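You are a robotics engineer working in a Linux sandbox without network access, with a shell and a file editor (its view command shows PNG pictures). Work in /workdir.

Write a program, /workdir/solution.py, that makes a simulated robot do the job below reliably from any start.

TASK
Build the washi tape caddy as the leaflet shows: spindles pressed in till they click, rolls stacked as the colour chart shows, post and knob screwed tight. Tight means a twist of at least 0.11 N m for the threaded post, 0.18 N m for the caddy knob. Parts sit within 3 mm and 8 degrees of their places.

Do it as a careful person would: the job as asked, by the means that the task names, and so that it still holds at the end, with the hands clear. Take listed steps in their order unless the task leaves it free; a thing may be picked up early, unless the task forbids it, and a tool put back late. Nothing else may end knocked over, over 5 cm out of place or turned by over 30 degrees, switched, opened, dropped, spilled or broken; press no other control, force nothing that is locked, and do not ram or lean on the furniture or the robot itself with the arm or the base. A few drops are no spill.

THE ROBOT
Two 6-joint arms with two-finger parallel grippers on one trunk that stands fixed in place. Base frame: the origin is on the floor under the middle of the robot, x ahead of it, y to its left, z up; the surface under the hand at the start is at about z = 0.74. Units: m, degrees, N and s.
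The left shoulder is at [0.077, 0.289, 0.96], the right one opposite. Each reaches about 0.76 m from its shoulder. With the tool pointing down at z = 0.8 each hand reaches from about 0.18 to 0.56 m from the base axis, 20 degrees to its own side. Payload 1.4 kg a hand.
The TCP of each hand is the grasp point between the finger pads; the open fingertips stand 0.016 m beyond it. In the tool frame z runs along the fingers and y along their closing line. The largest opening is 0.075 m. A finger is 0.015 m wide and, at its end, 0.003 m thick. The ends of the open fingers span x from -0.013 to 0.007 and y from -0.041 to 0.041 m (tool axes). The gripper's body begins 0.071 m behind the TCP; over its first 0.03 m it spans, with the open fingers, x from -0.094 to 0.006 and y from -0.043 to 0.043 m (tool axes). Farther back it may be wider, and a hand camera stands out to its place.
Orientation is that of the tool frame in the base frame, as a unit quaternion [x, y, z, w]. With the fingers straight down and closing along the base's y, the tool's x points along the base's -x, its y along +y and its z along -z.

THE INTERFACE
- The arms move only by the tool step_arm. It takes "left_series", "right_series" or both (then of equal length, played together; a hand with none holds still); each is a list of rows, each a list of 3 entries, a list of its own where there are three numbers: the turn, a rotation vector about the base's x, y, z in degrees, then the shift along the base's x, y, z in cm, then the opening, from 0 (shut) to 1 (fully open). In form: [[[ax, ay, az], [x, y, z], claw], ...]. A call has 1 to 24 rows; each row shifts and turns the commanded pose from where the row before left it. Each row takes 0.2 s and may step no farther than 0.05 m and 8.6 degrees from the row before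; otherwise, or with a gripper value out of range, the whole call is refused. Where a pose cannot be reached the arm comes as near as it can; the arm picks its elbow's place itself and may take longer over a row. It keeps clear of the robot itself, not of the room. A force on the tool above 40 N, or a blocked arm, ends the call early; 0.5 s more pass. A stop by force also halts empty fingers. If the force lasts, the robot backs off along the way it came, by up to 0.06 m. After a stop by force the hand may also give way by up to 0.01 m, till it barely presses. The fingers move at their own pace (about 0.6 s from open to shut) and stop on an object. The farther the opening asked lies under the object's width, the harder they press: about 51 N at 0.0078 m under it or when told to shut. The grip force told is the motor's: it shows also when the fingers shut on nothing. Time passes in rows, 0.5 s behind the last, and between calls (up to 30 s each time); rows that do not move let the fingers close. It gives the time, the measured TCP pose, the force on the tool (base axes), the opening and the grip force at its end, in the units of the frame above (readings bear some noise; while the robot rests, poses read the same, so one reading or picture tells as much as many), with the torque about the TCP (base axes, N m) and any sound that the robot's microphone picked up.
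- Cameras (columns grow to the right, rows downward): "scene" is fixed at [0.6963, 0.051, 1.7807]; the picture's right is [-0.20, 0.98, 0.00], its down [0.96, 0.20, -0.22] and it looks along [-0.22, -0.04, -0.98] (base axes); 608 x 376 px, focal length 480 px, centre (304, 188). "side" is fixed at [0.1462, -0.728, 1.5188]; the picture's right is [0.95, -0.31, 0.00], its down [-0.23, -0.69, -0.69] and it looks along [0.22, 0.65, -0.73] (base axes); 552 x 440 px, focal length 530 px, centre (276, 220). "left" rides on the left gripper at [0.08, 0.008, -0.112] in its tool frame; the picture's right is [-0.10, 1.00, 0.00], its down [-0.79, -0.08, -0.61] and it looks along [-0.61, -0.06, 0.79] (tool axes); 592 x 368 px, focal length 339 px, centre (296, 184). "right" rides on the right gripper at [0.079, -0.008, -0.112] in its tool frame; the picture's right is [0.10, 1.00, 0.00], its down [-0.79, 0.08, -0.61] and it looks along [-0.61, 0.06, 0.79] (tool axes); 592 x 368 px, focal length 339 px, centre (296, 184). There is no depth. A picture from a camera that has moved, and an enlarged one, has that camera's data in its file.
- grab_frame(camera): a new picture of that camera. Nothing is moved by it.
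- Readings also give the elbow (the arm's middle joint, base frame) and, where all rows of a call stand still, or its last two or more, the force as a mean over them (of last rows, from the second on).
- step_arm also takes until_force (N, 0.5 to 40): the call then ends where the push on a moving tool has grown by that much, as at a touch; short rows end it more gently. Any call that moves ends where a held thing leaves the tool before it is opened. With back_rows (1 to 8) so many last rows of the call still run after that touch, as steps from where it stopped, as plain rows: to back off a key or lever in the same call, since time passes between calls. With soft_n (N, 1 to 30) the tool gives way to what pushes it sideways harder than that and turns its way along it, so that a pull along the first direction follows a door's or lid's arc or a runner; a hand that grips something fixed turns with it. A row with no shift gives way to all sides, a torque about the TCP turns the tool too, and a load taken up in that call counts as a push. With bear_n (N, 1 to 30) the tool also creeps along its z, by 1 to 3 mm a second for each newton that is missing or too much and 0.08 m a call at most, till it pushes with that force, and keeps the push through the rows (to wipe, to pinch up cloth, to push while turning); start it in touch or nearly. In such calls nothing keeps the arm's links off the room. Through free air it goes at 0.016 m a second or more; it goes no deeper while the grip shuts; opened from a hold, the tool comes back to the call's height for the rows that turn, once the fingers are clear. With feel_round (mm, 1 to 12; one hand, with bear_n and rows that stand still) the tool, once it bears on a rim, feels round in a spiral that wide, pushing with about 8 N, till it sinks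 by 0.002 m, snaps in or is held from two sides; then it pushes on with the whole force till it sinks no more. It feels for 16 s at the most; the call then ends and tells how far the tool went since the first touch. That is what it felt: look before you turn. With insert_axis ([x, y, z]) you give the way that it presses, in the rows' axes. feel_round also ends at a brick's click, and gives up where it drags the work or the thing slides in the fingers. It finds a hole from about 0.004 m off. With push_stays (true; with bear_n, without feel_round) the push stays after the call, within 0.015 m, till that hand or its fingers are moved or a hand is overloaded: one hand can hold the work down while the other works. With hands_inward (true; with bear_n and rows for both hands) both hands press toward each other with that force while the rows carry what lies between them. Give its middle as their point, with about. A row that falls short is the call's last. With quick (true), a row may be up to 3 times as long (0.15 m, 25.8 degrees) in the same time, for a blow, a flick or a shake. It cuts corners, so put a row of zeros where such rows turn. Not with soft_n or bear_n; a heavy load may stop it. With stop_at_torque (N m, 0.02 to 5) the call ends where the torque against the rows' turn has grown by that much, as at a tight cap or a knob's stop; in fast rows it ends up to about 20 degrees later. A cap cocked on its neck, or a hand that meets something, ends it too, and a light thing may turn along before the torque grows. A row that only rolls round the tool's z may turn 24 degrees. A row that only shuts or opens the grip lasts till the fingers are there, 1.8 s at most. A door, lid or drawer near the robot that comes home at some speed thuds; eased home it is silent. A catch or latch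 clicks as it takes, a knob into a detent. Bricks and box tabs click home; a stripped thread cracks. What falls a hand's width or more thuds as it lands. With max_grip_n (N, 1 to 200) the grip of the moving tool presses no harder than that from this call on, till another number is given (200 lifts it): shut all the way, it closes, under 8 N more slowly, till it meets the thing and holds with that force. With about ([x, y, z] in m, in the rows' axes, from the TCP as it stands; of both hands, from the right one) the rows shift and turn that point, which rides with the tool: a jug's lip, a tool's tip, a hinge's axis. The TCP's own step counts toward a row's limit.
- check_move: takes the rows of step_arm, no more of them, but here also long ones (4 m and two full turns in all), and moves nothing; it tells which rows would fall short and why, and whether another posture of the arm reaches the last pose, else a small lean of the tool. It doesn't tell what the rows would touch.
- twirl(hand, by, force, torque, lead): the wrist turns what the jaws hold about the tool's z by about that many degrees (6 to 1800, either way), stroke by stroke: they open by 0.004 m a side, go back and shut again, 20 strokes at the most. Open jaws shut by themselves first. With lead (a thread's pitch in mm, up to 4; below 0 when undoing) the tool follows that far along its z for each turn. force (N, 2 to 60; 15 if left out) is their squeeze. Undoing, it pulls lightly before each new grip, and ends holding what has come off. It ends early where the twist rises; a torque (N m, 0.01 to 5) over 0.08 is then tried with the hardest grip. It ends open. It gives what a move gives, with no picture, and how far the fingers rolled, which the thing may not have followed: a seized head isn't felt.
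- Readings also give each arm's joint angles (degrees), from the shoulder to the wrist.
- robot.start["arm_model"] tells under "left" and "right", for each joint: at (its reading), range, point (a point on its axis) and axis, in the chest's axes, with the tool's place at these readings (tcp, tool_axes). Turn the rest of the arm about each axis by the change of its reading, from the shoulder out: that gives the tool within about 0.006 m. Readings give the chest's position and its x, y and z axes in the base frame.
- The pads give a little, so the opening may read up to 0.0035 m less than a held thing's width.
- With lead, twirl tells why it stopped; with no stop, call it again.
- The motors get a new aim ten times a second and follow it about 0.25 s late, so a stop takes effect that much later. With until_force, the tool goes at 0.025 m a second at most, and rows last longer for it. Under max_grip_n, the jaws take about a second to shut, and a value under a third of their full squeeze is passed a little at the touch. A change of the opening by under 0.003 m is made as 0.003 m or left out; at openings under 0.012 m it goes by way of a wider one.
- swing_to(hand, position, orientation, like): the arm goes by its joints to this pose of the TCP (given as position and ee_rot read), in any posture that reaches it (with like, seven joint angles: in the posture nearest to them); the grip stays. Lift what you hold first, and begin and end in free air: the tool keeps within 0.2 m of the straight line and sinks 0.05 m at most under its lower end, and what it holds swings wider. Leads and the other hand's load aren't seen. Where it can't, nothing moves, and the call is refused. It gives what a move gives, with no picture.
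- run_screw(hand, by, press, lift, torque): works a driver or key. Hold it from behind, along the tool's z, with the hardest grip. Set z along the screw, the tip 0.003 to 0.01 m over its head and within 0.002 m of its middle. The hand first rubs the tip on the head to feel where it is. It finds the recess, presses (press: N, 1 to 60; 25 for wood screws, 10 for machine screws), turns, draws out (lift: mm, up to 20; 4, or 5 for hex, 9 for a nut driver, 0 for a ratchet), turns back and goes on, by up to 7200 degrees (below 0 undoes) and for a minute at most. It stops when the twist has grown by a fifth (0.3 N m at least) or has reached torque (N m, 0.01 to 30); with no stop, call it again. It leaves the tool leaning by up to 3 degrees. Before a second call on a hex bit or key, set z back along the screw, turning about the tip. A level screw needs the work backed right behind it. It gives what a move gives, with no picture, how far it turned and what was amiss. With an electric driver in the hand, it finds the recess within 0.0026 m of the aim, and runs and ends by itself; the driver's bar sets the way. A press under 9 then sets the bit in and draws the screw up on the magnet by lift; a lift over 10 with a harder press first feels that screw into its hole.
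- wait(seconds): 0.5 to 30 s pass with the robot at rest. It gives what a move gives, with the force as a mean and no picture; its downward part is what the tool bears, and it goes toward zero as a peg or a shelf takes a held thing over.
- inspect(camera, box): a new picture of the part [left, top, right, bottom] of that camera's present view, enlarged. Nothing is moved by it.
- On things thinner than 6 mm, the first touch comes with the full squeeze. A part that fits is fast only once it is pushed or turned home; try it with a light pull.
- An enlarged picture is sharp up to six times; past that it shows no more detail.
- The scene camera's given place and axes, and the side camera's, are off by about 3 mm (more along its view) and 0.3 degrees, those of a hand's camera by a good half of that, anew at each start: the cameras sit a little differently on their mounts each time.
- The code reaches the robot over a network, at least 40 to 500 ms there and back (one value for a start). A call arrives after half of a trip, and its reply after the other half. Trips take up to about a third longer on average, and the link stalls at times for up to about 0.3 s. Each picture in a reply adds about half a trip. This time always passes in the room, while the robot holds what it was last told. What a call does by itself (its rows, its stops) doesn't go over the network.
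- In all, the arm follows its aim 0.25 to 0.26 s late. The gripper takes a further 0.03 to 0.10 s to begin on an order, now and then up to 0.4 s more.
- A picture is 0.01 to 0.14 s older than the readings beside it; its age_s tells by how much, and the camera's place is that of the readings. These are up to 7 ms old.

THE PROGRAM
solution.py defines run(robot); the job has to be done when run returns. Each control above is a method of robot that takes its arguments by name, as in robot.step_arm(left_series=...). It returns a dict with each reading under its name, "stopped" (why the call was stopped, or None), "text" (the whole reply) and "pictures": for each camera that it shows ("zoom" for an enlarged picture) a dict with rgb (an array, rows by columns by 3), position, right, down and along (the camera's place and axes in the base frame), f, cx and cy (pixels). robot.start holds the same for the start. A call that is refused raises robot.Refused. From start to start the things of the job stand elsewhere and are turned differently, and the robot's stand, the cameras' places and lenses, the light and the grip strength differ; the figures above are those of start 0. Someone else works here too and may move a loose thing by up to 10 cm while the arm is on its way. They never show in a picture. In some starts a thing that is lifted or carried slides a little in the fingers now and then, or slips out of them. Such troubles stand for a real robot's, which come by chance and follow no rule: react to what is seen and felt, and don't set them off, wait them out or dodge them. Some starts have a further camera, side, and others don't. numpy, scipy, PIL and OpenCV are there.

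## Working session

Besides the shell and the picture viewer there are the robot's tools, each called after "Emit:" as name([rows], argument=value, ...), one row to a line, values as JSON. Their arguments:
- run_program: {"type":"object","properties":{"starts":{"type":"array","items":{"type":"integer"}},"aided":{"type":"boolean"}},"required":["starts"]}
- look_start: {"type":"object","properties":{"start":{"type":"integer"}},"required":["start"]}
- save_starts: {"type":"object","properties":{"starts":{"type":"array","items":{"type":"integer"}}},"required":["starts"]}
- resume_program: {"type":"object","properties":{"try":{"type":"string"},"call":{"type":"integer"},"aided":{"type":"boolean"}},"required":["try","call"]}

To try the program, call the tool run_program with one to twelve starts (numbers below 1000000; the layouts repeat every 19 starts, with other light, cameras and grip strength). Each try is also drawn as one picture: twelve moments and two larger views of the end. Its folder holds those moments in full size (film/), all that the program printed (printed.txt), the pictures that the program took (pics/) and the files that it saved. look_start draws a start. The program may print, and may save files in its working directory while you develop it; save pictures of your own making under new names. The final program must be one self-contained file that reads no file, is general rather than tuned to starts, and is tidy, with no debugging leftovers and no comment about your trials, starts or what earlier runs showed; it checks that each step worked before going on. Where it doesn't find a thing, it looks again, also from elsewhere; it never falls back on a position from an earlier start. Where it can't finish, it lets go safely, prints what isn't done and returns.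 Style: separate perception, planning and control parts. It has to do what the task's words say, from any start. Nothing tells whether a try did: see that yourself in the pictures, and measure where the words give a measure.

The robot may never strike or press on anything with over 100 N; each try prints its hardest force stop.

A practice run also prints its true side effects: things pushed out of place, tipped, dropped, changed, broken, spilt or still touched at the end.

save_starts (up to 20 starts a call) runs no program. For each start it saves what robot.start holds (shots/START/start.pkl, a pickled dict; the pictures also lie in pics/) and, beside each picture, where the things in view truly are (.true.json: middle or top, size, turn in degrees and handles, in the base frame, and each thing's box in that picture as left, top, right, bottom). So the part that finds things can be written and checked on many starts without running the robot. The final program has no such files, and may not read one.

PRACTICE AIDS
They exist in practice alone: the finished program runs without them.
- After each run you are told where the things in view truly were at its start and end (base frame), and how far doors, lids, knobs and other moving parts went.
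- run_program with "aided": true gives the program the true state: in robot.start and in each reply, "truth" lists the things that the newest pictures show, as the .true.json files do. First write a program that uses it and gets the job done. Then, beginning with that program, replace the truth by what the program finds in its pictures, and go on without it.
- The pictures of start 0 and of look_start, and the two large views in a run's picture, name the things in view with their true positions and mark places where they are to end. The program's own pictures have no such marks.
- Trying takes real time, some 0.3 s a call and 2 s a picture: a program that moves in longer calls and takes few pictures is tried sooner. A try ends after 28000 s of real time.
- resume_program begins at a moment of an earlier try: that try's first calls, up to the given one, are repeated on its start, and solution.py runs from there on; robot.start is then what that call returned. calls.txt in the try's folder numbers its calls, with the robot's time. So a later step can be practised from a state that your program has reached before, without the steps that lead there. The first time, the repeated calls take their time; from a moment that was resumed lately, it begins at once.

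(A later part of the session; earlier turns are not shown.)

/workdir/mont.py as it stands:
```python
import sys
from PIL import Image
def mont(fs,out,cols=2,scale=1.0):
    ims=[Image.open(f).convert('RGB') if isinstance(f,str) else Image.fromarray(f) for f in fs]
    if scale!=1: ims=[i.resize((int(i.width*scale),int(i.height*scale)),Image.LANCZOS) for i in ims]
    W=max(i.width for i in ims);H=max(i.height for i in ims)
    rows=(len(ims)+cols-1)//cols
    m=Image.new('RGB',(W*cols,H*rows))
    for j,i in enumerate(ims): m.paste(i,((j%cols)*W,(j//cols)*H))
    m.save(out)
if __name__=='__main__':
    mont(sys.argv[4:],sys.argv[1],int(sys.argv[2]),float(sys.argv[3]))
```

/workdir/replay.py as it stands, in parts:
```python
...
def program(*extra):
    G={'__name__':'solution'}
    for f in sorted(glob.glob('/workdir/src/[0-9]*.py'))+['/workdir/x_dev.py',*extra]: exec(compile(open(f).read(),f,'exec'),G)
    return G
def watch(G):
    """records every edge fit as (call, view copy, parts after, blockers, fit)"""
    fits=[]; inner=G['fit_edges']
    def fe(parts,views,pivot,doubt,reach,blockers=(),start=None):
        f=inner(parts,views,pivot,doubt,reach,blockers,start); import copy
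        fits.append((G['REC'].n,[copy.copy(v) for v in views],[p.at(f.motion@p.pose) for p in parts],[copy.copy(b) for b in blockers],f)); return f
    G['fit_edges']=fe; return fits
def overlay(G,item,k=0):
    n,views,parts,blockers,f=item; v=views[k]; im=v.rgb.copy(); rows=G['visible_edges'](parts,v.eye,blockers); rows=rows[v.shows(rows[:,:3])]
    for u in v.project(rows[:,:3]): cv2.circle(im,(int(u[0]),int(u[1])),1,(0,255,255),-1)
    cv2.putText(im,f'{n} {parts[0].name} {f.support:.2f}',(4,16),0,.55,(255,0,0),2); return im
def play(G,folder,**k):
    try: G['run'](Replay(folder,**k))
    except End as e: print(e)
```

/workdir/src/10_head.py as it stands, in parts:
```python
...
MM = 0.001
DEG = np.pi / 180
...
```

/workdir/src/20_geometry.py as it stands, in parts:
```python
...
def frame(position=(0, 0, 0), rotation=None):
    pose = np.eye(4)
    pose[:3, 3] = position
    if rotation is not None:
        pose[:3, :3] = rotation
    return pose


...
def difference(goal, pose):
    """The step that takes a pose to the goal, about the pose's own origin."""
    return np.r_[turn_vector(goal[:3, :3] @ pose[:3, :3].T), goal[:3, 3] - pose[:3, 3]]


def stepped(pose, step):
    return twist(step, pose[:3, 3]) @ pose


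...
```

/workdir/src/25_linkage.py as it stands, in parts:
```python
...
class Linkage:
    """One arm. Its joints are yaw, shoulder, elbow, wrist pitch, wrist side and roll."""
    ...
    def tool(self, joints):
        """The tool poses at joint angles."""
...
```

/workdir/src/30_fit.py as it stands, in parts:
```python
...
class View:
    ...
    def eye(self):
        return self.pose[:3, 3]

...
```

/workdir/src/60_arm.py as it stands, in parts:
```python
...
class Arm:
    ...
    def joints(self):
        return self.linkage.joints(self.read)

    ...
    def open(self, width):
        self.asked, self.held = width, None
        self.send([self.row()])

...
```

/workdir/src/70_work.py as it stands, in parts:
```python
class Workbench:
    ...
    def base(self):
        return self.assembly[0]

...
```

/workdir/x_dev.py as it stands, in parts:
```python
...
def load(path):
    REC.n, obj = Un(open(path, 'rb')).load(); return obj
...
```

```bash
cd /workdir && for s in 6; do grep -v "  own\|  side\|  grip" runs/012_start$s/notes.txt | cut -c1-170 | sed -n 6,45p; done; for s in 0 5; do echo == $s; sed -n '/STEP back spindle/,$p' runs/012_start$s/notes.txt | grep -v "  own\|  side\|  grip" | cut -c1-170 | head -42; done
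```

```text
[50] pick post right 0.316 sup=0.89/170 d=[-0.13  0.35 -0.    3.19 -2.15 -0.12] sd=[0.09 0.25 0.5  0.31 0.07 0.26]
[53] shut 0.0188 40 [-0.19  0.28  0.26 -0.86 -0.2  -1.51]
[55] assembly sup=0.96/216 d=[-0.    0.   -0.01 -0.   -0.06 -0.01] sd=[0.02 0.02 0.1  0.05 0.05 0.05]
[55] place 0.002017 lean 30
[58] align [ 0.28  0.31 -0.06  1.3   0.33 -7.01]
[61] align [-0.21  1.09 -0.15 -0.42  0.29 -2.6 ]
[64] align [-0.15  0.65 -0.22 -0.14  0.28 -2.67]
[67] align [-0.22  1.16 -0.18 -0.5   0.18 -2.64]
[70] align [-0.01  0.92 -0.24 -0.4   0.5  -2.53]
[73] align [ 0.1   0.52 -0.15 -0.11  0.5  -2.45]
[74] lower 9.853 [ 0.09 -0.4 ] [-8.5, -3.7, 28.4]
[75]   seated sup=0.42/100 d=[-0.02 -0.02  0.   -0.26 -0.11  0.24] sd=[0.29 0.16 0.3  0.1  0.29 0.22] [-0.24 -0.13 10.09]
[75] MISHAP the post did not find its stud
[76] STEP post 150.5
[77] assembly sup=1.00/20 d=[ 0.    0.    0.21 -3.4  -1.18  0.  ] sd=[0.02 0.02 3.99 0.23 0.14 0.05]
[77] place 0.009588 lean 26.92
[80] align [ 0.28 -0.48  0.05 -0.2  -0.   -1.19]
[81] lower 8.764 [5.1  1.52] [-7.2, -1.2, 7.7]
[82]   seated sup=0.41/102 d=[-0.06  0.08 -0.    0.39  0.13  0.06] sd=[0.28 0.18 0.3  0.13 0.28 0.22] [0.33 0.09 8.83]
[82] MISHAP the post did not find its stud
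[83] STEP post 156.7
[84] assembly sup=0.61/18 d=[ 0.    0.   -2.52 -4.32  0.39  0.  ] sd=[0.02 0.02 1.54 0.64 0.26 0.05]
[84] place 0.00561 lean 27.78
[87] align [-0.37  1.01 -1.34 -2.19 -1.56  0.39]
[90] align [-0.83  1.67 -1.53 -4.33 -2.9   2.73]
[93] align [-0.24  0.62 -1.52 -3.75 -2.66  2.19]
[96] align [ 0.32 -0.37 -1.54 -3.43 -2.47  2.1 ]
[99] align [ 0.35 -0.35 -1.49 -3.56 -2.6   2.37]
[102] align [ 0.48 -0.28 -1.44 -3.66 -2.55  2.48]
[104] lower 3.166 [1.13 0.73] [0.2, -0.7, -0.3]
[105]   seated sup=0.06/110 d=[ 0.03 -0.05  0.    0.11  0.05 -0.49] sd=[0.29 0.27 0.3  0.2  0.28 0.26] [0.15 0.07 2.68]
[105] MISHAP the post did not find its stud
[106] STEP post 173.9
[107] assembly sup=0.34/24 d=[ 0.   0.   0.  -8.5 -2.8  0. ] sd=[0.02 0.02 4.   0.15 0.13 0.05]
[107] place 0.003804 lean 28.7
[110] align [ 1.29 -1.73 -1.41 -3.15 -2.23  2.13]
[113] align [ 0.67 -0.77 -1.35 -3.96 -2.78  3.14]
[116] align [ 0.14  0.2  -1.34 -3.76 -2.59  2.64]
[119] align [ 0.24 -0.01 -1.52 -3.39 -2.24  2.  ]
[122] align [-0.11  0.7  -1.45 -3.68 -2.48  2.28]
== 0
[125] STEP back spindle 461.9
[128] pick spindle left 4.438 sup=0.76/181 d=[-0.1   0.11 -1.27 -0.86 -0.22 -2.61] sd=[0.46 0.45 0.13 0.06 0.06 0.36]
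[133] shut 0.0219 44 [-0.01 -0.31 -0.1  -0.21 -0.1   0.14]
[135] assembly sup=0.04/411 d=[ 0.    0.    3.18 -0.33 -1.45  0.  ] sd=[0.02 0.02 0.99 0.36 0.33 0.05]
[135] place 0.2879 lean 65
[139] align [  2.48   2.42   0.75  -6.37   9.25 -27.65]
[142] align [  4.     1.47   1.96  -3.72  12.36 -24.22]
[145] align [  3.78   0.3    1.93  -0.43  12.22 -17.89]
[148] align [  2.91  -0.05   0.95  -0.25  10.78 -10.51]
[151] align [ 2.18  0.12  0.45 -1.27  8.54 -9.25]
[154] align [ 1.7   0.39  0.26 -2.72  6.46 -7.97]
   [155] stopped in row 2 (left hand): the force on the tool passed its limit at 40 N (the readings are from after the stop); the commanded pose is now the measured one [
[155] MISHAP the left arm was stopped: stopped in row 2 (left hand): the force on the tool passed its limit at 40 N (the readings are from after the stop); the commanded 
   [156] None ['stops so far: 1, the hardest at 40 N']
[156] STEP back spindle 496
[157] assembly sup=0.08/138 d=[-0.   -0.    2.79  0.24 -1.83 -0.  ] sd=[0.02 0.02 0.64 0.27 0.24 0.05]
[157] place 0.387 lean 65.15
   [158] None ['stops so far: 1, the hardest at 40 N']
[160] align [  2.86   3.23   1.18  -9.71   8.27 -28.94]
   [161] None ['stops so far: 1, the hardest at 40 N']
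[163] align [  3.47   3.78   1.03 -10.95  11.35 -23.96]
   [164] None ['stops so far: 1, the hardest at 40 N']
[166] align [  3.18   2.28   0.94  -8.53  12.33 -17.78]
   [167] None ['stops so far: 1, the hardest at 40 N']
[169] align [  2.5    1.98   0.32  -8.49  10.02 -11.41]
   [170] None ['stops so far: 1, the hardest at 40 N']
[172] align [ 1.08  2.01 -0.41 -9.94  5.64 -8.85]
   [173] None ['stops so far: 1, the hardest at 40 N']
[175] align [ 0.91  2.26 -0.13 -9.59  5.15 -7.74]
   [176] None ['stops so far: 1, the hardest at 40 N']
   [177] stopped in row 4 (left hand): the force on the tool passed its limit at 42 N (the readings are from after the stop); the commanded pose is now the measured one [
[177] MISHAP the left arm was stopped: stopped in row 4 (left hand): the force on the tool passed its limit at 42 N (the readings are from after the stop); the commanded 
   [178] None ['stops so far: 2, the hardest at 42 N']
[178] STEP back spindle 508.6
[179] assembly sup=0.06/118 d=[ 0.    0.    3.57 -0.32  0.39  0.  ] sd=[0.02 0.02 0.62 0.26 0.46 0.05]
[179] place 0.3298 lean 65
   [180] None ['stops so far: 2, the hardest at 42 N']
[182] align [  1.34   1.36   0.38  -3.49   2.69 -16.68]
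   [183] None ['stops so far: 2, the hardest at 42 N']
[185] align [  2.37   2.31   0.84  -6.42   8.47 -13.28]
   [186] None ['stops so far: 2, the hardest at 42 N']
[188] align [  2.2    2.2    0.72  -6.3    7.69 -11.96]
== 5
[92] STEP back spindle 267.2
[95] pick spindle left 0.1765 sup=0.76/158 d=[ 0.02 -0.37 -0.    0.32  2.19  0.99] sd=[0.09 0.24 0.5  0.32 0.04 0.44]
[98] shut 0.0218 50.7 [ 0.05  0.02  0.05 -0.08 -0.25 -0.32]
[100] assembly sup=0.83/411 d=[-0.    0.   -7.78  1.3  -3.45  0.  ] sd=[0.02 0.02 0.15 0.07 0.06 0.05]
[100] place 0.02968 lean 15
[103] align [ 0.15  0.29 -0.02  0.29  0.35 -9.64]
[106] align [ 0.04  0.4  -0.09 -0.28  0.6   0.47]
[107] lower 0.1025 [-0.41 -0.62] [-0.6, -1.0, 1.7]
[108] press 4 [ 0.09 -0.3   0.11 -0.21 -0.58  0.38] [-3.3, 1.8, 5.5] [0.04, 0.08, -0.04]
[109] press 8 [ 0.09 -0.17  0.24  0.09  0.36 -0.73] [-6.0, 2.0, 8.1] [0.03, 0.0, 0.03]
[110] press 12 [ 0.21 -0.19  0.14 -0.11  0.06 -1.66] [0.6, -0.1, 15.9] [0.01, 0.08, -0.01]
   [111] None ['heard: snap']
[111] press 16 [ 0.23 -0.08  0.14 -0.31  0.29 -2.98] [-4.8, 2.1, 17.7] [-0.03, 0.01, 0.04]
[112] press 20 [ 0.21 -0.19  0.14 -0.71  0.17 -3.96] [-0.7, 1.1, 23.7] [-0.02, 0.08, 0.02]
[113] press 24 [ 0.23 -0.08  0.14 -0.71  0.61 -5.27] [-4.8, 2.4, 27.3] [-0.1, -0.1, -0.01]
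[114] press 28 [ 0.41  0.36  0.15 -2.81  1.48 -8.97] [-3.1, 2.1, 28.9] [-0.08, -0.09, 0.01]
[115] press 32 [  0.66   0.55   0.19  -3.59   2.52 -11.24] [-3.0, 1.7, 31.3] [-0.1, -0.12, 0.05]
[116] eased [ 0.2  -0.32  0.12  1.32  0.06 -0.03] [-6.6, 3.3, -1.2]
[119]   seated sup=0.81/84 d=[ 0.01 -0.06  0.    0.27 -0.06 -0.2 ] sd=[0.19 0.11 0.3  0.06 0.19 0.11] [ 0.31 -0.05 -0.2 ]
[119] CKPT 2 cpu 39.45
[119] STEP left spindle 304.1
[121] pick spindle left 3.067 sup=0.90/150 d=[ 0.15  0.01  0.23 -9.98  2.88  2.05] sd=[0.21 0.5  0.08 0.04 0.36 0.3 ]
[124] pick spindle left 1.426 sup=0.93/181 d=[-0.15 -0.01  0.1  -1.44 -2.11  1.82] sd=[0.37 0.5  0.1  0.04 0.05 0.25]
[127] shut 0.0218 50.1 [ 0.34  0.13 -0.07  0.47 -0.32 -0.84]
[129] assembly sup=0.81/517 d=[-0.    0.    0.04  0.27 -0.02  0.  ] sd=[0.02 0.02 0.11 0.08 0.06 0.05]
[129] place 0.01576 lean 64.99
[132] align [-0.41 -0.54 -0.07  1.92 -0.27 -4.29]
[135] align [-0.03  0.05 -0.    0.34  0.88  0.17]
[138] align [-0.07 -0.12 -0.14  0.11  0.8  -0.04]
[139] lower 1.25 [-1.37 -0.42] [0.1, -0.8, 1.8]
[140] press 4 [ 0.37 -0.    0.34 -0.22  0.13  0.07] [-8.5, 2.9, 10.2] [-0.08, 0.41, -0.04]
[141] press 8 [ 0.77 -0.69  0.7   1.03  0.57 -0.36] [-9.1, 2.6, 11.1] [-0.05, 0.38, -0.08]
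[142] press 12 [ 0.52 -1.71  1.27  4.06  0.86 -0.95] [-7.6, 1.0, 12.2] [0.02, 0.24, -0.06]
[143] press 16 [ 0.58 -2.45  1.53  6.56  1.76 -1.55] [-7.8, 0.1, 13.4] [0.04, 0.21, -0.05]
   [144] None ['heard: snap']
[144] press 20 [ 0.77 -3.16  2.02  7.92  2.26 -2.15] [-12.6, 0.4, 16.4] [-0.02, 0.15, -0.12]
[145] press 24 [ 0.98 -4.13  2.5   9.17  2.7  -2.67] [-15.7, 1.1, 20.2] [0.03, 0.13, -0.12]
[146] press 28 [ 1.04 -4.87  2.76 11.16  3.1  -3.07] [-21.3, 1.2, 23.4] [0.13, 0.14, -0.19]
[147] press 32 [ 1.01 -5.88  3.21 15.17  3.21 -3.07] [-16.3, -1.7, 21.5] [0.44, 0.05, 0.12]
[148] press 36 [ 0.99 -6.7   3.42 17.12  3.03 -3.41] [-18.5, -1.3, 25.3] [0.4, 0.07, 0.0]
[149] press 40 [ 1.   -7.54  3.77 19.27  2.83 -4.07] [-20.0, -0.6, 26.8] [0.41, 0.03, -0.03]
   [150] stopped in row 3 (left hand): the force on the tool passed its limit at 41 N (the readings are from after the stop); the commanded pose is now the measured one [
```

```bash
cd /workdir
mkdir -p tmp/v012 && cp -r src tmp/src012 && cp x_3.py tmp/x_3_012.py && cat > tmp/dumpfits.py <<'E'
import sys; sys.path.insert(0,'/workdir')
from replay import *
run,starts=sys.argv[1],sys.argv[3:]
for s in starts:
    G=program(*sys.argv[2].split(',')); fits=watch(G); play(G,f'/workdir/runs/{run}_start{s}')
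    out=[]
    for it in fits:
        n,views,parts,bl,f=it
        if n>46: out.append((n,parts[0].name,overlay(G,it)))
    pickle.dump([(n,nm,cv2.imencode('.jpg',im,[cv2.IMWRITE_JPEG_QUALITY,92])[1]) for n,nm,im in out],open(f'/workdir/tmp/v{run}/ov{s}.pkl','wb'))
E
cat > tmp/show.py <<'E'
import sys; sys.path.insert(0,'/workdir')
import pickle,cv2; from mont import mont
run,s,cols,scale=sys.argv[1:5]; ns=[int(x) for x in sys.argv[5:]]
L=pickle.load(open(f'/workdir/tmp/v{run}/ov{s}.pkl','rb')); last={}
for n,nm,im in L:
    if n in ns: last[n]=im
mont([cv2.imdecode(last[n],1) for n in ns if n in last],'/workdir/tmp/m.png',int(cols),float(scale))
E
(python3 tmp/dumpfits.py 012 x_3.py 3 0 7 8 > tmp/d1.txt 2>&1 & python3 tmp/dumpfits.py 012 x_3.py 6 2 5 > tmp/d2.txt 2>&1; wait); cut -c1-100 tmp/d1.txt tmp/d2.txt; python3 tmp/show.py 012 3 2 1 127 128 130 149
```

```text
done 3 ['[130] MISHAP the peg did not find its socket', '[149] MISHAP the peg did not find its socke
calls 427 cpu 83
done 1 ['[155] MISHAP the left arm was stopped: stopped in row 2 (left hand): the force on the tool 
calls 211 cpu 132
done 1 ['[62] MISHAP the post did not find its stud', '[129] MISHAP the peg did not find its socket'
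calls 194 cpu 173
done 2 ['[72] MISHAP the post did not find its stud', '[134] MISHAP the peg did not find its socket'
calls 247 cpu 220
done 0 ['[75] MISHAP the post did not find its stud', '[82] MISHAP the post did not find its stud', 
calls 152 cpu 40
done 1 ['[175] MISHAP the peg did not find its socket', '[198] MISHAP the peg did not find its socke
calls 256 cpu 90
done 2 ['[150] MISHAP the left arm was stopped: stopped in row 3 (left hand): the force on the tool 
calls 183 cpu 131
```

View /workdir/tmp/m.png

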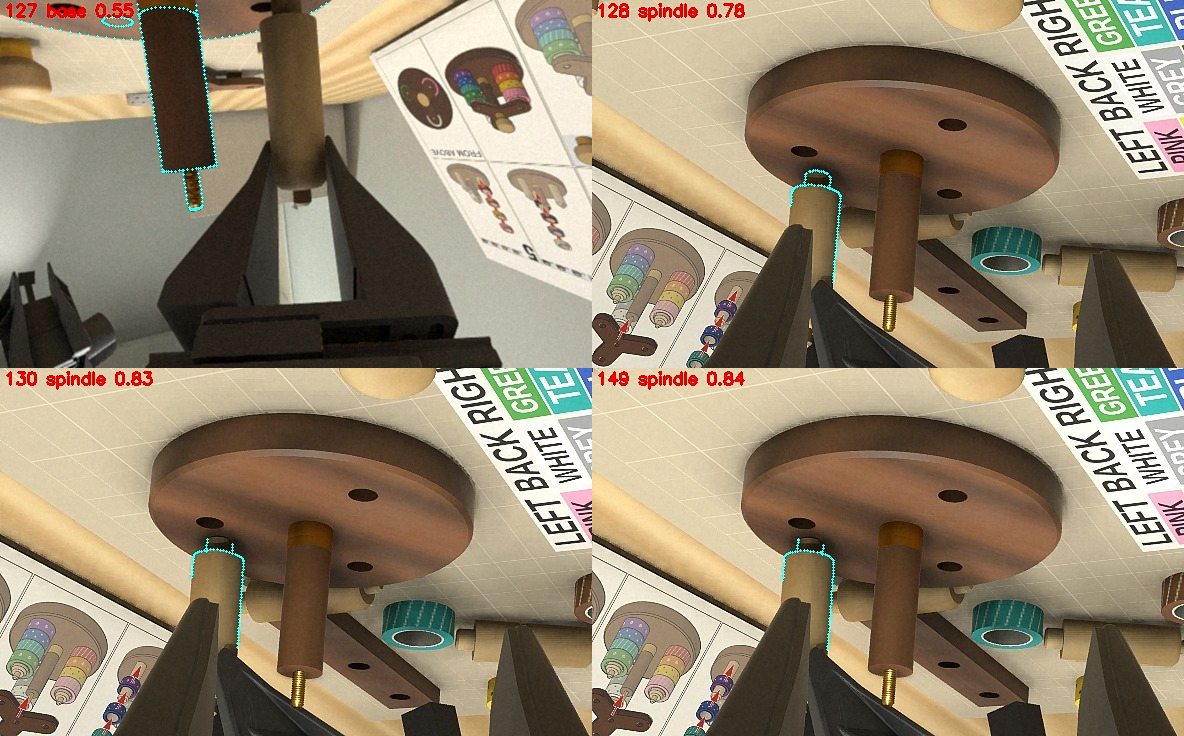

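```bash
cd /workdir && cat > tmp/stiff.py <<'E'
import sys; sys.path.insert(0,'/workdir')
from replay import *
from scipy.spatial.transform import Rotation as Ro
G=program(); globals().update({k:G[k] for k in ('frame','stepped','difference','Linkage','DEG','MM')})
np.set_printoptions(precision=3,suppress=True,linewidth=200)
def jac(L,q):
    P=L.tool(q); return np.array([difference(L.tool(q+1e-5*e),P)/1e-5 for e in np.eye(6)]).T
def data(folder):
    log=pickle.load(open(folder+'/record.pkl','rb')); st=log[0][2]; out=[]
    rd=lambda r,h: frame(r[h+'_position'],Ro.from_quat(r[h+'_ee_rot']).as_matrix())
    cmd={h:rd(st,h) for h in ('left','right')}
    Ls={h:Linkage(np.array(st['chest position'])+[*st['arm_model'][h]['point'][0][:2],0]) for h in cmd}
    for n,(name,a,r) in enumerate(log):
        if name!='step_arm': continue
        for h in cmd:
            rows=a.get(h+'_series')
            if rows is None: continue
            before=cmd[h]
            for t,d,c in rows: cmd[h]=stepped(cmd[h],np.r_[np.radians(t),np.array(d)/100])
            if r['stopped']: cmd[h]=rd(r,h)
            L=Ls[h]; q=L.joints(rd(r,h)); qc=L.joints(cmd[h]); J=jac(L,q)
            w=np.r_[r[h+'_torque'],r[h+'_wrist_force']]
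            out.append(dict(n=n,h=h,q=q,qc=qc,tau=J.T@w,w=w,stopped=r['stopped'],dq=qc-L.joints(before),J=J,width=r[h+'_grip_width'],miss=difference(cmd[h],rd(r,h))))
    return out
if __name__=='__main__':
    for s in (3,5,2,0):
        D=data(f'/workdir/runs/012_start{s}')
        for h in ('left','right'):
            d=[x for x in D if x['h']==h and not x['stopped']]
            E=np.array([x['qc']-x['q'] for x in d]); T=np.array([x['tau'] for x in d])
            res=[]
            for j in range(6):
                A=np.c_[T[:,j],np.ones(len(T))]; c=np.linalg.lstsq(A,E[:,j],rcond=None)[0]
                res.append((1/c[0],c[1]/DEG,np.std(A@c-E[:,j])/DEG,np.std(E[:,j])/DEG))
            print(s,h,len(d)); print(np.array(res).T)
E
python3 tmp/stiff.py
```

```text
3 left 168
[[ -655.314  -313.726 -4269.556   -54.067   -17.283   -52.259]
 [    0.01      0.757    -1.394     1.022    -0.076     0.19 ]
 [    0.215     0.411     0.788     1.474     1.029     0.416]
 [    0.228     0.65      0.788     1.683     2.622     0.452]]
3 right 57
[[  7842.017   -417.332 -14214.597   -838.424    -55.619   -130.625]
 [     0.084      0.374     -0.58       0.552      0.102      0.048]
 [     0.156      0.524      0.792      0.702      0.3        0.322]
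 [     0.156      0.556      0.793      0.709      0.353      0.342]]
5 left 69
[[-30.183     nan     nan     nan -29.806   7.157]
 [-16.448     nan     nan     nan  19.36   49.564]
 [ 21.556     nan     nan     nan  23.734 107.965]
 [ 21.637     nan     nan     nan  23.753 107.976]]
5 right 47
[[-9.747    nan    nan    nan  2.501 -1.966]
 [-1.153    nan    nan    nan  2.947 50.28 ]
 [ 9.597    nan    nan    nan  8.343 57.007]
 [10.213    nan    nan    nan  9.077 57.603]]
2 left 23
[[-3902.638  -234.581   265.26   -374.081  -247.576   -54.024]
 [    0.061     0.111     0.022    -0.127    -0.033     0.134]
 [    0.07      0.198     0.426     0.342     0.242     0.188]
 [    0.07      0.262     0.497     0.368     0.243     0.256]]
2 right 132
[[-731.765 -354.06  -685.143  -88.565 -424.039 -356.134]
 [  -0.006    0.172    0.036    0.626    0.189   -0.282]
 [   0.164    0.44     0.804    1.864    0.818    0.389]
 [   0.185    0.579    0.818    2.023    0.822    0.391]]
0 left 49
[[-720.357 -662.307 -286.631  -22.166  -13.85   -12.857]
 [   0.04    -0.324    0.202   -0.389   -0.624   -0.462]
 [   0.162    0.787    0.707    2.617    1.549    0.826]
 [   0.175    0.963    1.036    4.56     2.902    1.643]]
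0 right 83
[[1059.136      nan      nan      nan -126.214 -427.353]
 [  -0.021      nan      nan      nan    0.355   -2.294]
 [   0.165      nan      nan      nan    0.336    1.537]
 [   0.172      nan      nan      nan    0.348    1.538]]
```

```bash
cd /workdir && cat > tmp/stiff2.py <<'E'
from stiff import *
for s,lo,hi in ((3,204,222),(5,106,116),(5,138,149)):
    D=[x for x in data(f'/workdir/runs/012_start{s}') if lo<=x['n']<=hi]
    print(s,'q',D[0]['q']/DEG)
    for x in D[::2]+D[-1:]: print(x['n'],np.round((x['qc']-x['q'])/DEG,2),np.round(x['tau'],2),np.round(x['w'][3:],1))
E
cd tmp && python3 stiff2.py
```

```text
3 q [-26.862  61.283  60.862   7.056 -37.357  23.562]
205 [ 0.09  0.63 -1.44  0.71 -0.35  0.47] [-0.59  0.76  1.18  0.76 -0.3  -0.14] [-3.8  1.5 -0.4]
207 [ 0.01  0.9  -1.05  1.17  0.62  0.54] [-0.77 -2.32 -0.2   0.48 -0.75 -0.27] [-6.4  2.9  5.4]
209 [-0.02  1.32 -1.06  1.82  1.4   0.73] [ 0.9  -4.47 -2.19 -0.51 -0.33 -0.14] [-1.8  2.9  8.2]
211 [-0.03  1.7  -1.24  2.92  2.11  1.04] [ 0.56 -5.23 -1.95 -0.19 -0.76 -0.25] [-5.5  4.9 10.3]
213 [-0.02  1.66 -0.8   4.14  3.25  1.42] [-0.68 -5.94 -2.37 -0.42 -1.19 -0.38] [-6.7  3.4 11.4]
215 [ 0.13  1.9  -1.14  6.24  3.67  1.45] [-0.76 -7.05 -3.92 -1.37 -0.97 -0.26] [-2.4  0.3 12. ]
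217 [ 0.19  2.11 -1.11  7.41  4.53  1.56] [-1.07 -8.43 -4.88 -1.82 -1.02 -0.25] [-2.1 -0.6 14. ]
219 [ 0.32  1.96 -0.5   8.07  5.23  1.6 ] [-1.71 -8.53 -4.63 -1.68 -1.35 -0.33] [-4.2 -0.2 14.5]
221 [ 0.44  2.43 -1.23  9.84  5.65  1.76] [-2.85 -9.36 -5.57 -2.2  -1.37 -0.28] [-2.7 -3.4 15.2]
222 [ 0.01  0.55 -1.38  2.03  0.78  0.06] [-0.3   0.07 -0.32 -0.32 -0.02  0.1 ] [ 1.4 -1.4 -0.7]
5 q [-28.579  51.277  66.777  49.01    4.118 -10.497]
107 [-22.06    nan    nan    nan  53.99 176.83] [-0.56 -0.71 -0.35  0.06 -0.23 -0.05] [-0.6 -1.   1.7]
109 [-22.23    nan    nan    nan  54.09 176.81] [-0.48 -2.83 -0.14  1.45 -0.12 -0.01] [-6.   2.   8.1]
111 [-22.16    nan    nan    nan  54.02 176.76] [-0.15 -7.42 -2.89  1.09 -0.02  0.  ] [-4.8  2.1 17.7]
113 [-22.17    nan    nan    nan  54.02 176.75] [ -0.08 -11.94  -5.38   0.9    0.04   0.06] [-4.8  2.4 27.3]
115 [-22.17    nan    nan    nan  53.92 176.78] [  0.09 -13.98  -6.86   0.48   0.12   0.01] [-3.   1.7 31.3]
116 [-22.19    nan    nan    nan  53.95 176.7 ] [-0.14  1.47  2.42  1.67 -0.02  0.1 ] [-6.6  3.3 -1.2]
5 q [-42.442  27.288 138.103 -35.096  49.104 -30.929]
139 [-11.86    nan    nan    nan  17.22  68.45] [-0.26 -0.71 -0.64 -0.29  0.05  0.02] [ 0.1 -0.8  1.8]
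141 [-11.59    nan    nan    nan  15.88  67.97] [-0.78 -2.59  0.78  0.14  0.77  0.3 ] [-9.1  2.6 11.1]
143 [-11.69    nan    nan    nan  14.67  67.36] [-1.41 -3.93 -0.8  -0.7   0.76  0.21] [-7.8  0.1 13.4]
145 [-11.22    nan    nan    nan  12.67  66.85] [-2.53 -5.53  0.05 -0.76  1.35  0.36] [-15.7   1.1  20.2]
147 [-11.28    nan    nan    nan  11.46  65.78] [-3.43 -6.08 -0.54 -1.04  1.47  0.52] [-16.3  -1.7  21.5]
149 [-11.08    nan    nan    nan  10.24  64.82] [-3.85 -7.62 -0.42 -1.44  1.9   0.63] [-20.   -0.6  26.8]
149 [-11.08    nan    nan    nan  10.24  64.82] [-3.85 -7.62 -0.42 -1.44  1.9   0.63] [-20.   -0.6  26.8]
```

```bash
cd /workdir/tmp && cat > stiff3.py <<'E'
from stiff import *
for s in (5,0):
    D=data(f'/workdir/runs/012_start{s}'); last={'left':0,'right':0}
    for x in D:
        m=np.linalg.norm(x['miss'][3:])/MM+np.linalg.norm(x['miss'][:3])/DEG
        if abs(m-last[x['h']])>25: print(s,x['n'],x['h'],round(m),x['stopped'],np.round(x['q']/DEG))
        last[x['h']]=m
E
python3 stiff3.py | head -20; grep -n "^   \[" ../runs/012_start5/notes.txt | head -5 | cut -c1-250; sed -n 1,12p ../runs/012_start5/calls.txt | cut -c1-200
```

```text
5 17 left 125 None [ 46. -22. 135.  66. -29.  23.]
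5 18 left 178 None [ 46. -22. 135.  66. -29.  22.]
5 20 left 364 None [ 46. -22. 135.  66. -29.  22.]
5 36 right 135 None [ 40. -39. 141.  68. -15. -37.]
5 83 right 0 stopped in row 6 (right hand): the torque grew by the amount asked; the commanded pose is now the measured one [ 43.  55.  59.  46.  20. -48.]
5 150 left 0 stopped in row 3 (left hand): the force on the tool passed its limit at 41 N (the readings are from after the stop); the commanded pose is now the measured one [-43.  36. 137. -53.  57. -26.]
0 140 left 54 None [-25.  59.  72. -14. -53.  28.]
0 155 left 0 stopped in row 2 (left hand): the force on the tool passed its limit at 40 N (the readings are from after the stop); the commanded pose is now the measured one [-25.  59.  72. -14. -53.  27.]
0 156 left 27 None [-25.  56.  71.  -7. -50.  29.]
0 161 left 33 None [-27.  54.  82. -27. -41.  20.]
0 177 left 0 stopped in row 4 (left hand): the force on the tool passed its limit at 42 N (the readings are from after the stop); the commanded pose is now the measured one [-27.  55.  82. -31. -42.  20.]
0 178 left 33 None [-27.  52.  82. -22. -41.  21.]
0 201 left 14 None [-27.  54.  82. -15. -39.  22.]
2:   [17] None ["left hand out of reach, approached as far as the arm can: row 14 (row 14: the arm would meet the robot's body; short by 0.005 m and 6.0 degrees)"]
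3:   [18] None ["left hand out of reach, approached as far as the arm can: row 1 (row 1: the arm would meet the robot's body; short by 0.003 m and 6.0 degrees)"]
4:   [20] None ["left hand out of reach, approached as far as the arm can: row 1 (row 1: the arm would meet the robot's body; short by 0.009 m and 5.0 degrees)"]
6:   [36] None ["right hand out of reach, approached as far as the arm can: row 14 (row 14: the arm would meet the robot's body; short by 0.003 m and 3.0 degrees)"]
38:   [83] stopped in row 6 (right hand): the torque grew by the amount asked; the commanded pose is now the measured one ['stopped in row 6 (right hand): the torque grew by the amount asked; the commanded pose is now the measured one']
1 3.9 s step_arm
2 9.2 s step_arm
3 9.4 s inspect
4 9.6 s inspect
5 9.8 s inspect
6 10.1 s inspect
7 10.3 s inspect
8 10.6 s inspect
9 34.6 s step_arm
10 34.7 s grab_frame
11 41.1 s step_arm
12 41.2 s grab_frame
```

```bash
cd /workdir && grep -h "^   \[" runs/012_start*/notes.txt | sed -E 's/^   \[[0-9]+\] //; s/[0-9]+(\.[0-9]+)?/N/g' | cut -c1-330 | sort | uniq -c | sort -rn; cat > tmp/body.py <<'E'
from stiff import *
for s in (0,2,3,4,5,6,7,8):
    log=pickle.load(open(f'/workdir/runs/012_start{s}/record.pkl','rb'))
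    for n,(name,a,r) in enumerate(log):
        if name=='step_arm' and 'out of reach' in r['text']:
            h='left' if 'left_series' in a else 'right'; R=Ro.from_quat(r[h+'_ee_rot']).as_matrix()
            print(s,n,h,r[h+'_position'],'z',R[:,2],'x',R[:,0],r[h+'_joint angles'],r[h+'_elbow'],[l[60:] for l in r['text'].split('\n') if 'reach' in l])
E
cd tmp; python3 body.py | cut -c1-330
```

```text
     38 None ['stops so far: N, the hardest at N N']
     27 stopped in row N (right hand): the torque grew by the amount asked; the commanded pose is now the measured one ['stopped in row N (right hand): the torque grew by the amount asked; the commanded pose is now the measured one']
      8 stopped in row N (right hand): the held thing left the tool; the commanded pose is now the measured one ['stopped in row N (right hand): the held thing left the tool; the commanded pose is now the measured one']
      4 stopped in row N (left hand): the torque grew by the amount asked; the commanded pose is now the measured one ['stopped in row N (left hand): the torque grew by the amount asked; the commanded pose is now the measured one']
      4 stopped in row N (left hand): the force on the tool passed its limit at N N (the readings are from after the stop); the commanded pose is now the measured one ['stops so far: N, the hardest at N N', 'stopped in row N (left hand): the force on the tool passed its limit at N N (the readings are from after the stop); the commanded 
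      4 None ["right hand out of reach, approached as far as the arm can: row N (row N: the arm would meet the robot's body; short by N m and N degrees)"]
      3 None ["left hand out of reach, approached as far as the arm can: row N (row N: the arm would meet the robot's body; short by N m and N degrees)"]
      2 None ['heard: snap']
4 42 right [0.1779, -0.2629, 0.9391] z [ 0.266  0.02  -0.964] x [-0.678 -0.706 -0.202] [32.1, -39.3, 0.0, 139.4, 66.1, 97.1, -13.9] [-0.0651, -0.3781, 1.1639] ["ow 19 (row 19: the arm would meet the robot's body; short by 0.004 m and 8.0 degrees)"]
4 43 right [0.1774, -0.2618, 0.9388] z [ 0.266  0.02  -0.964] x [-0.683 -0.702 -0.203] [32.5, -39.2, 0.0, 139.4, 66.1, 97.2, -13.1] [-0.064, -0.3789, 1.165] ["ow 1 (row 1: the arm would meet the robot's body; short by 0.005 m and 8.0 degrees)"]
5 17 left [0.2001, 0.3499, 0.937] z [ 0.36  -0.326 -0.874] x [-0.881 -0.426 -0.205] [-45.9, -22.1, 0.0, 134.8, 66.2, 60.9, -22.7] [0.005, 0.2429, 1.2051] ["w 14 (row 14: the arm would meet the robot's body; short by 0.005 m and 6.0 degrees)"]
5 18 left [0.2008, 0.3502, 0.9371] z [ 0.361 -0.326 -0.874] x [-0.877 -0.437 -0.2  ] [-46.0, -22.0, 0.0, 134.8, 66.0, 60.9, -21.9] [0.005, 0.2429, 1.2051] ["w 1 (row 1: the arm would meet the robot's body; short by 0.003 m and 6.0 degrees)"]
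5 20 left [0.2008, 0.3504, 0.937] z [ 0.362 -0.327 -0.873] x [-0.876 -0.439 -0.199] [-46.0, -21.9, 0.0, 134.8, 66.1, 60.9, -22.0] [0.0062, 0.244, 1.205] ["w 1 (row 1: the arm would meet the robot's body; short by 0.009 m and 5.0 degrees)"]
5 36 right [0.1906, -0.2769, 0.9443] z [ 0.302 -0.073 -0.95 ] x [-0.245 -0.969 -0.004] [40.5, -39.1, 0.0, 140.4, 67.7, 104.6, -36.6] [-0.051, -0.395, 1.1651] ["ow 14 (row 14: the arm would meet the robot's body; short by 0.003 m and 3.0 degrees)"]
8 29 right [0.2535, -0.3372, 0.9206] z [ 0.49   0.002 -0.872] x [-0.872 -0.014 -0.49 ] [-13.8, -35.1, 0.0, 144.2, 42.3, 83.1, -12.9] [-0.0681, -0.2681, 1.1759] ["ow 7 (row 7: the arm would meet the robot's body; short by 0.005 m and 1.0 degrees)"]
```

View /workdir/runs/012_start5/film.png

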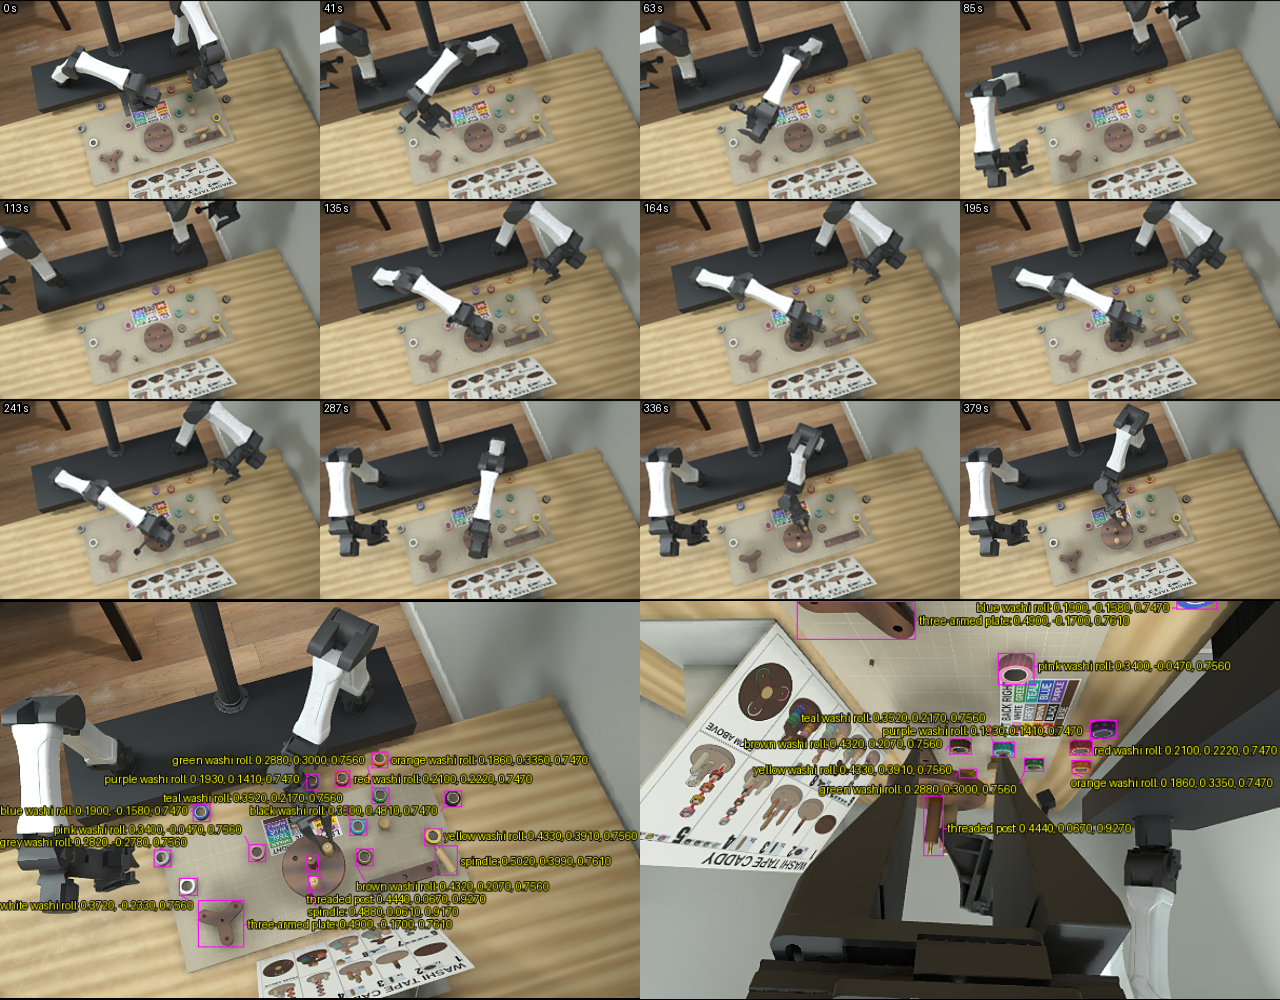

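```bash
cd /workdir && sed -n '/STEP post/,/lower/p' runs/012_start6/notes.txt | head -22 | cut -c1-150; python3 tmp/show.py 012 6 2 1 57 58 72 73
```

```text
[46] STEP post 113.6
[50] pick post right 0.316 sup=0.89/170 d=[-0.13  0.35 -0.    3.19 -2.15 -0.12] sd=[0.09 0.25 0.5  0.31 0.07 0.26]
[53] shut 0.0188 40 [-0.19  0.28  0.26 -0.86 -0.2  -1.51]
[55] assembly sup=0.96/216 d=[-0.    0.   -0.01 -0.   -0.06 -0.01] sd=[0.02 0.02 0.1  0.05 0.05 0.05]
[55] place 0.002017 lean 30
[57]   own sup=0.90/132 d=[-0.19 -0.4  -0.17  2.11 -0.06 -0.17] sd=[0.11 0.13 0.17 0.12 0.13 0.13]
[58]   side sup=0.66/233 d=[-0.14 -0.07 -0.78  0.72 -3.49  1.03] sd=[0.07 0.07 0.23 0.12 0.41 0.2 ]
[58]   grip sup=0.41/147 d=[-0.83  0.47  0.02 -0.95 -0.28 -1.47] sd=[0.26 0.37 0.5  0.4  0.29 0.2 ]
[58]   grip sup=0.43/104 d=[ 0.47 -0.83  0.   -0.   -0.01 -1.01] sd=[0.22 0.18 0.2  0.1  0.11 0.1 ]
[58] align [ 0.28  0.31 -0.06  1.3   0.33 -7.01]
[60]   own sup=0.93/131 d=[ 0.11  0.12 -0.11 -0.06 -0.71 -0.5 ] sd=[0.11 0.12 0.16 0.11 0.12 0.12]
[61]   side sup=0.69/230 d=[-0.04 -0.01 -0.3  -0.01  0.1  -0.08] sd=[0.07 0.07 0.2  0.12 0.39 0.19]
[61]   grip sup=0.43/150 d=[-0.26  0.12  0.    0.42  0.3  -0.84] sd=[0.25 0.36 0.5  0.45 0.31 0.26]
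[61]   grip sup=0.48/101 d=[ 0.53 -0.98 -0.01 -1.22 -0.73  0.82] sd=[0.23 0.18 0.2  0.09 0.11 0.1 ]
[61] align [-0.21  1.09 -0.15 -0.42  0.29 -2.6 ]
[63]   own sup=0.94/131 d=[-0.07 -0.01  0.02  0.06  0.54 -0.55] sd=[0.11 0.12 0.16 0.11 0.12 0.12]
[64]   side sup=0.68/228 d=[-0.03  0.02 -0.13  0.24 -0.04 -0.13] sd=[0.07 0.07 0.2  0.12 0.39 0.19]
[64]   grip sup=0.39/150 d=[ 0.2  -0.28 -0.    1.5   0.94 -1.77] sd=[0.29 0.43 0.5  0.5  0.35 0.27]
[64]   grip sup=0.48/100 d=[ 0.24 -0.46 -0.   -0.08 -0.06  0.09] sd=[0.23 0.19 0.2  0.09 0.11 0.1 ]
[64] align [-0.15  0.65 -0.22 -0.14  0.28 -2.67]
[66]   own sup=0.93/131 d=[-0.05  0.02  0.    0.29 -0.23 -0.38] sd=[0.11 0.13 0.16 0.11 0.12 0.12]
[67]   side sup=0.67/230 d=[0.02 0.   0.09 0.13 0.21 0.08] sd=[0.07 0.07 0.2  0.12 0.39 0.19]
```

View /workdir/tmp/m.png

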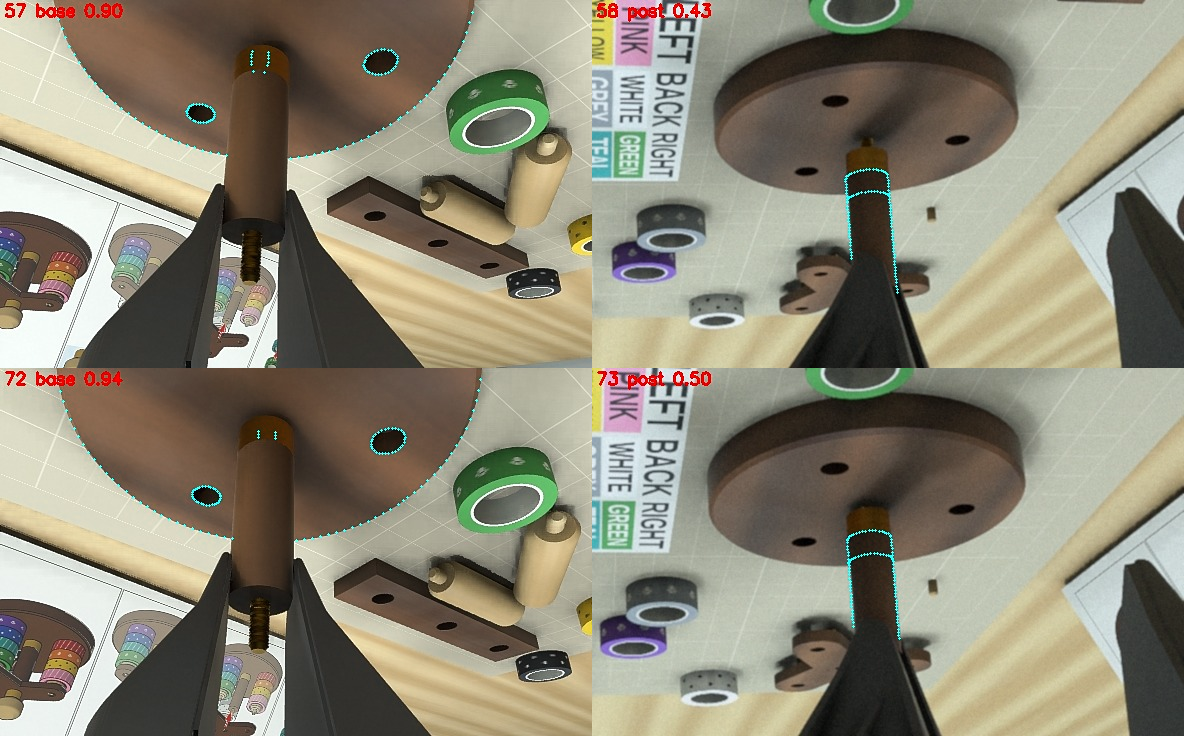

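```bash
cd /workdir && for s in 3 7 8 0 2; do echo == $s; sed -n '/STEP post/,/lower/p' runs/012_start$s/notes.txt | grep -v "  own\|  side" | head -9 | cut -c1-110; done; cat > tmp/show2.py <<'E'
import sys; sys.path.insert(0,'/workdir')
import pickle,cv2; from mont import mont
run,cols,scale=sys.argv[1:4]; ims=[]
for a in sys.argv[4:]:
    s,n,*k=a.split(':'); L=[im for m,nm,im in pickle.load(open(f'/workdir/tmp/v{run}/ov{s}.pkl','rb')) if m==int(n)]
    ims.append(cv2.imdecode(L[int(k[0]) if k else -1],1))
mont(ims,'/workdir/tmp/m.png',int(cols),float(scale))
E
```

```text
== 3
[46] STEP post 102.4
[50] pick post right 0.3115 sup=0.88/171 d=[ 0.11  0.42 -0.    2.12 -1.48 -0.58] sd=[0.09 0.25 0.5  0.31 0.07 
[55] shut 0.0186 44.8 [ 0.06 -0.08 -0.01  0.54 -0.12  1.29]
[57] assembly sup=0.88/236 d=[ 0.   -0.   -0.   -0.03  0.05 -0.  ] sd=[0.02 0.02 0.14 0.06 0.06 0.05]
[57] place 0.001767 lean 30
[60]   grip sup=0.49/146 d=[ 0.36 -0.76  0.    0.66  0.58  1.49] sd=[0.28 0.42 0.5  0.46 0.31 0.23]
[60]   grip sup=0.33/100 d=[-1.01  1.73  0.   -2.01 -1.16  0.43] sd=[0.22 0.19 0.2  0.11 0.12 0.2 ]
[60] align [ -0.29   0.47  -0.03   1.83   0.77 -11.26]
[63]   grip sup=0.54/146 d=[ 0.14 -0.62  0.01  0.52  0.58 -1.25] sd=[0.23 0.32 0.5  0.42 0.29 0.26]
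== 7
[43] STEP post 103.1
[48] pick post left 0.5952 sup=0.82/140 d=[ 0.05 -0.22  0.    5.95 -1.59  2.6 ] sd=[0.19 0.28 0.5  0.35 0.22 0
[52] shut 0.0188 42.5 [ 0.13 -0.34 -0.15  1.29 -0.18  0.2 ]
[54] assembly sup=0.98/146 d=[-0.   -0.    0.12 -0.04 -0.04 -0.  ] sd=[0.02 0.02 0.11 0.06 0.05 0.05]
[54] place 6.41e-05 lean 50
[57]   grip sup=0.54/141 d=[-0.25  1.32  0.01 -1.57  0.53  0.81] sd=[0.2  0.56 0.5  0.36 0.13 0.08]
[57]   grip sup=0.74/93 d=[ 0.12  0.56  0.   -0.73  0.14 -0.12] sd=[0.2  0.25 0.2  0.11 0.1  0.07]
[57] align [ 0.14 -2.02 -0.08  7.85 -1.13 -9.98]
[60]   grip sup=0.58/141 d=[-0.37 -0.78 -0.01  0.42  0.06  0.22] sd=[0.17 0.51 0.5  0.3  0.1  0.07]
== 8
[42] STEP post 108.5
[47] pick post right 0.8689 sup=0.68/132 d=[ 0.19 -0.03  0.    0.33  0.42  1.16] sd=[0.14 0.41 0.5  0.43 0.1  
[50] shut 0.0187 49.8 [ 0.07  0.04 -0.08  0.38 -0.49 -0.7 ]
[52] assembly sup=0.91/236 d=[-0.   -0.    0.04 -0.04 -0.01  0.01] sd=[0.02 0.02 0.12 0.07 0.06 0.05]
[52] place 0.4017 lean 45
[55]   grip sup=0.72/150 d=[ 0.65  0.05 -0.02 -1.89 -1.35  1.34] sd=[0.16 0.3  0.5  0.21 0.11 0.05]
[55]   grip sup=0.75/92 d=[ 0.38 -1.08  0.   -0.21 -0.09 -0.17] sd=[0.21 0.22 0.2  0.11 0.1  0.07]
[55] align [-0.97  0.59 -0.14  4.27 -0.95 -9.97]
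[58]   grip sup=0.64/152 d=[-0.33  1.1  -0.    0.22 -0.    0.08] sd=[0.2  0.37 0.5  0.26 0.13 0.07]
== 0
[44] STEP post 112.6
[49] pick post right 0.4297 sup=0.89/149 d=[ 0.22 -0.17  0.    3.09 -2.12  0.15] sd=[0.1  0.33 0.5  0.36 0.08 
[51] shut 0.0189 43.1 [-0.21  0.08  0.05 -0.75  0.79  0.23]
[53] assembly sup=0.94/236 d=[-0.    0.    0.01  0.05  0.03 -0.01] sd=[0.02 0.02 0.1  0.05 0.05 0.05]
[53] place 0.07024 lean 35
[56]   grip sup=0.69/149 d=[-0.8   0.77  0.01 -0.61 -0.36  0.31] sd=[0.17 0.25 0.5  0.24 0.16 0.1 ]
[56]   grip sup=0.76/108 d=[ 0.23 -0.42 -0.   -0.96 -0.56  0.7 ] sd=[0.21 0.13 0.2  0.06 0.11 0.08]
[56] align [  0.54  -0.8    0.06   6.72   2.89 -11.28]
[59]   grip sup=0.63/149 d=[-0.18  0.22  0.    0.75  0.45 -0.64] sd=[0.18 0.26 0.5  0.25 0.16 0.1 ]
== 2
[41] STEP post 128.4
[46] pick post right 1.854 sup=0.80/130 d=[ 0.43 -0.54  0.    1.87  1.3   3.13] sd=[0.16 0.27 0.5  0.42 0.19 0
[49] shut 0.0188 40.2 [ 0.1  -0.25  0.09  0.56  0.77  0.46]
[51] assembly sup=0.99/236 d=[-0.   -0.    0.03 -0.05  0.02  0.01] sd=[0.02 0.02 0.11 0.05 0.05 0.05]
[51] place 0.6099 lean 60
[54]   grip sup=0.68/140 d=[-0.06  0.94 -0.    0.23 -0.14 -0.68] sd=[0.24 0.49 0.5  0.19 0.1  0.07]
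[54]   grip sup=0.73/150 d=[ 0.09 -0.27 -0.    0.73  0.26  0.44] sd=[0.18 0.12 0.2  0.06 0.1  0.07]
[54] align [-0.12 -0.26  0.09  1.75  0.43 -6.47]
[57]   grip sup=0.68/140 d=[-0.06  0.29 -0.   -0.54 -0.2  -0.44] sd=[0.24 0.47 0.5  0.19 0.1  0.08]
```

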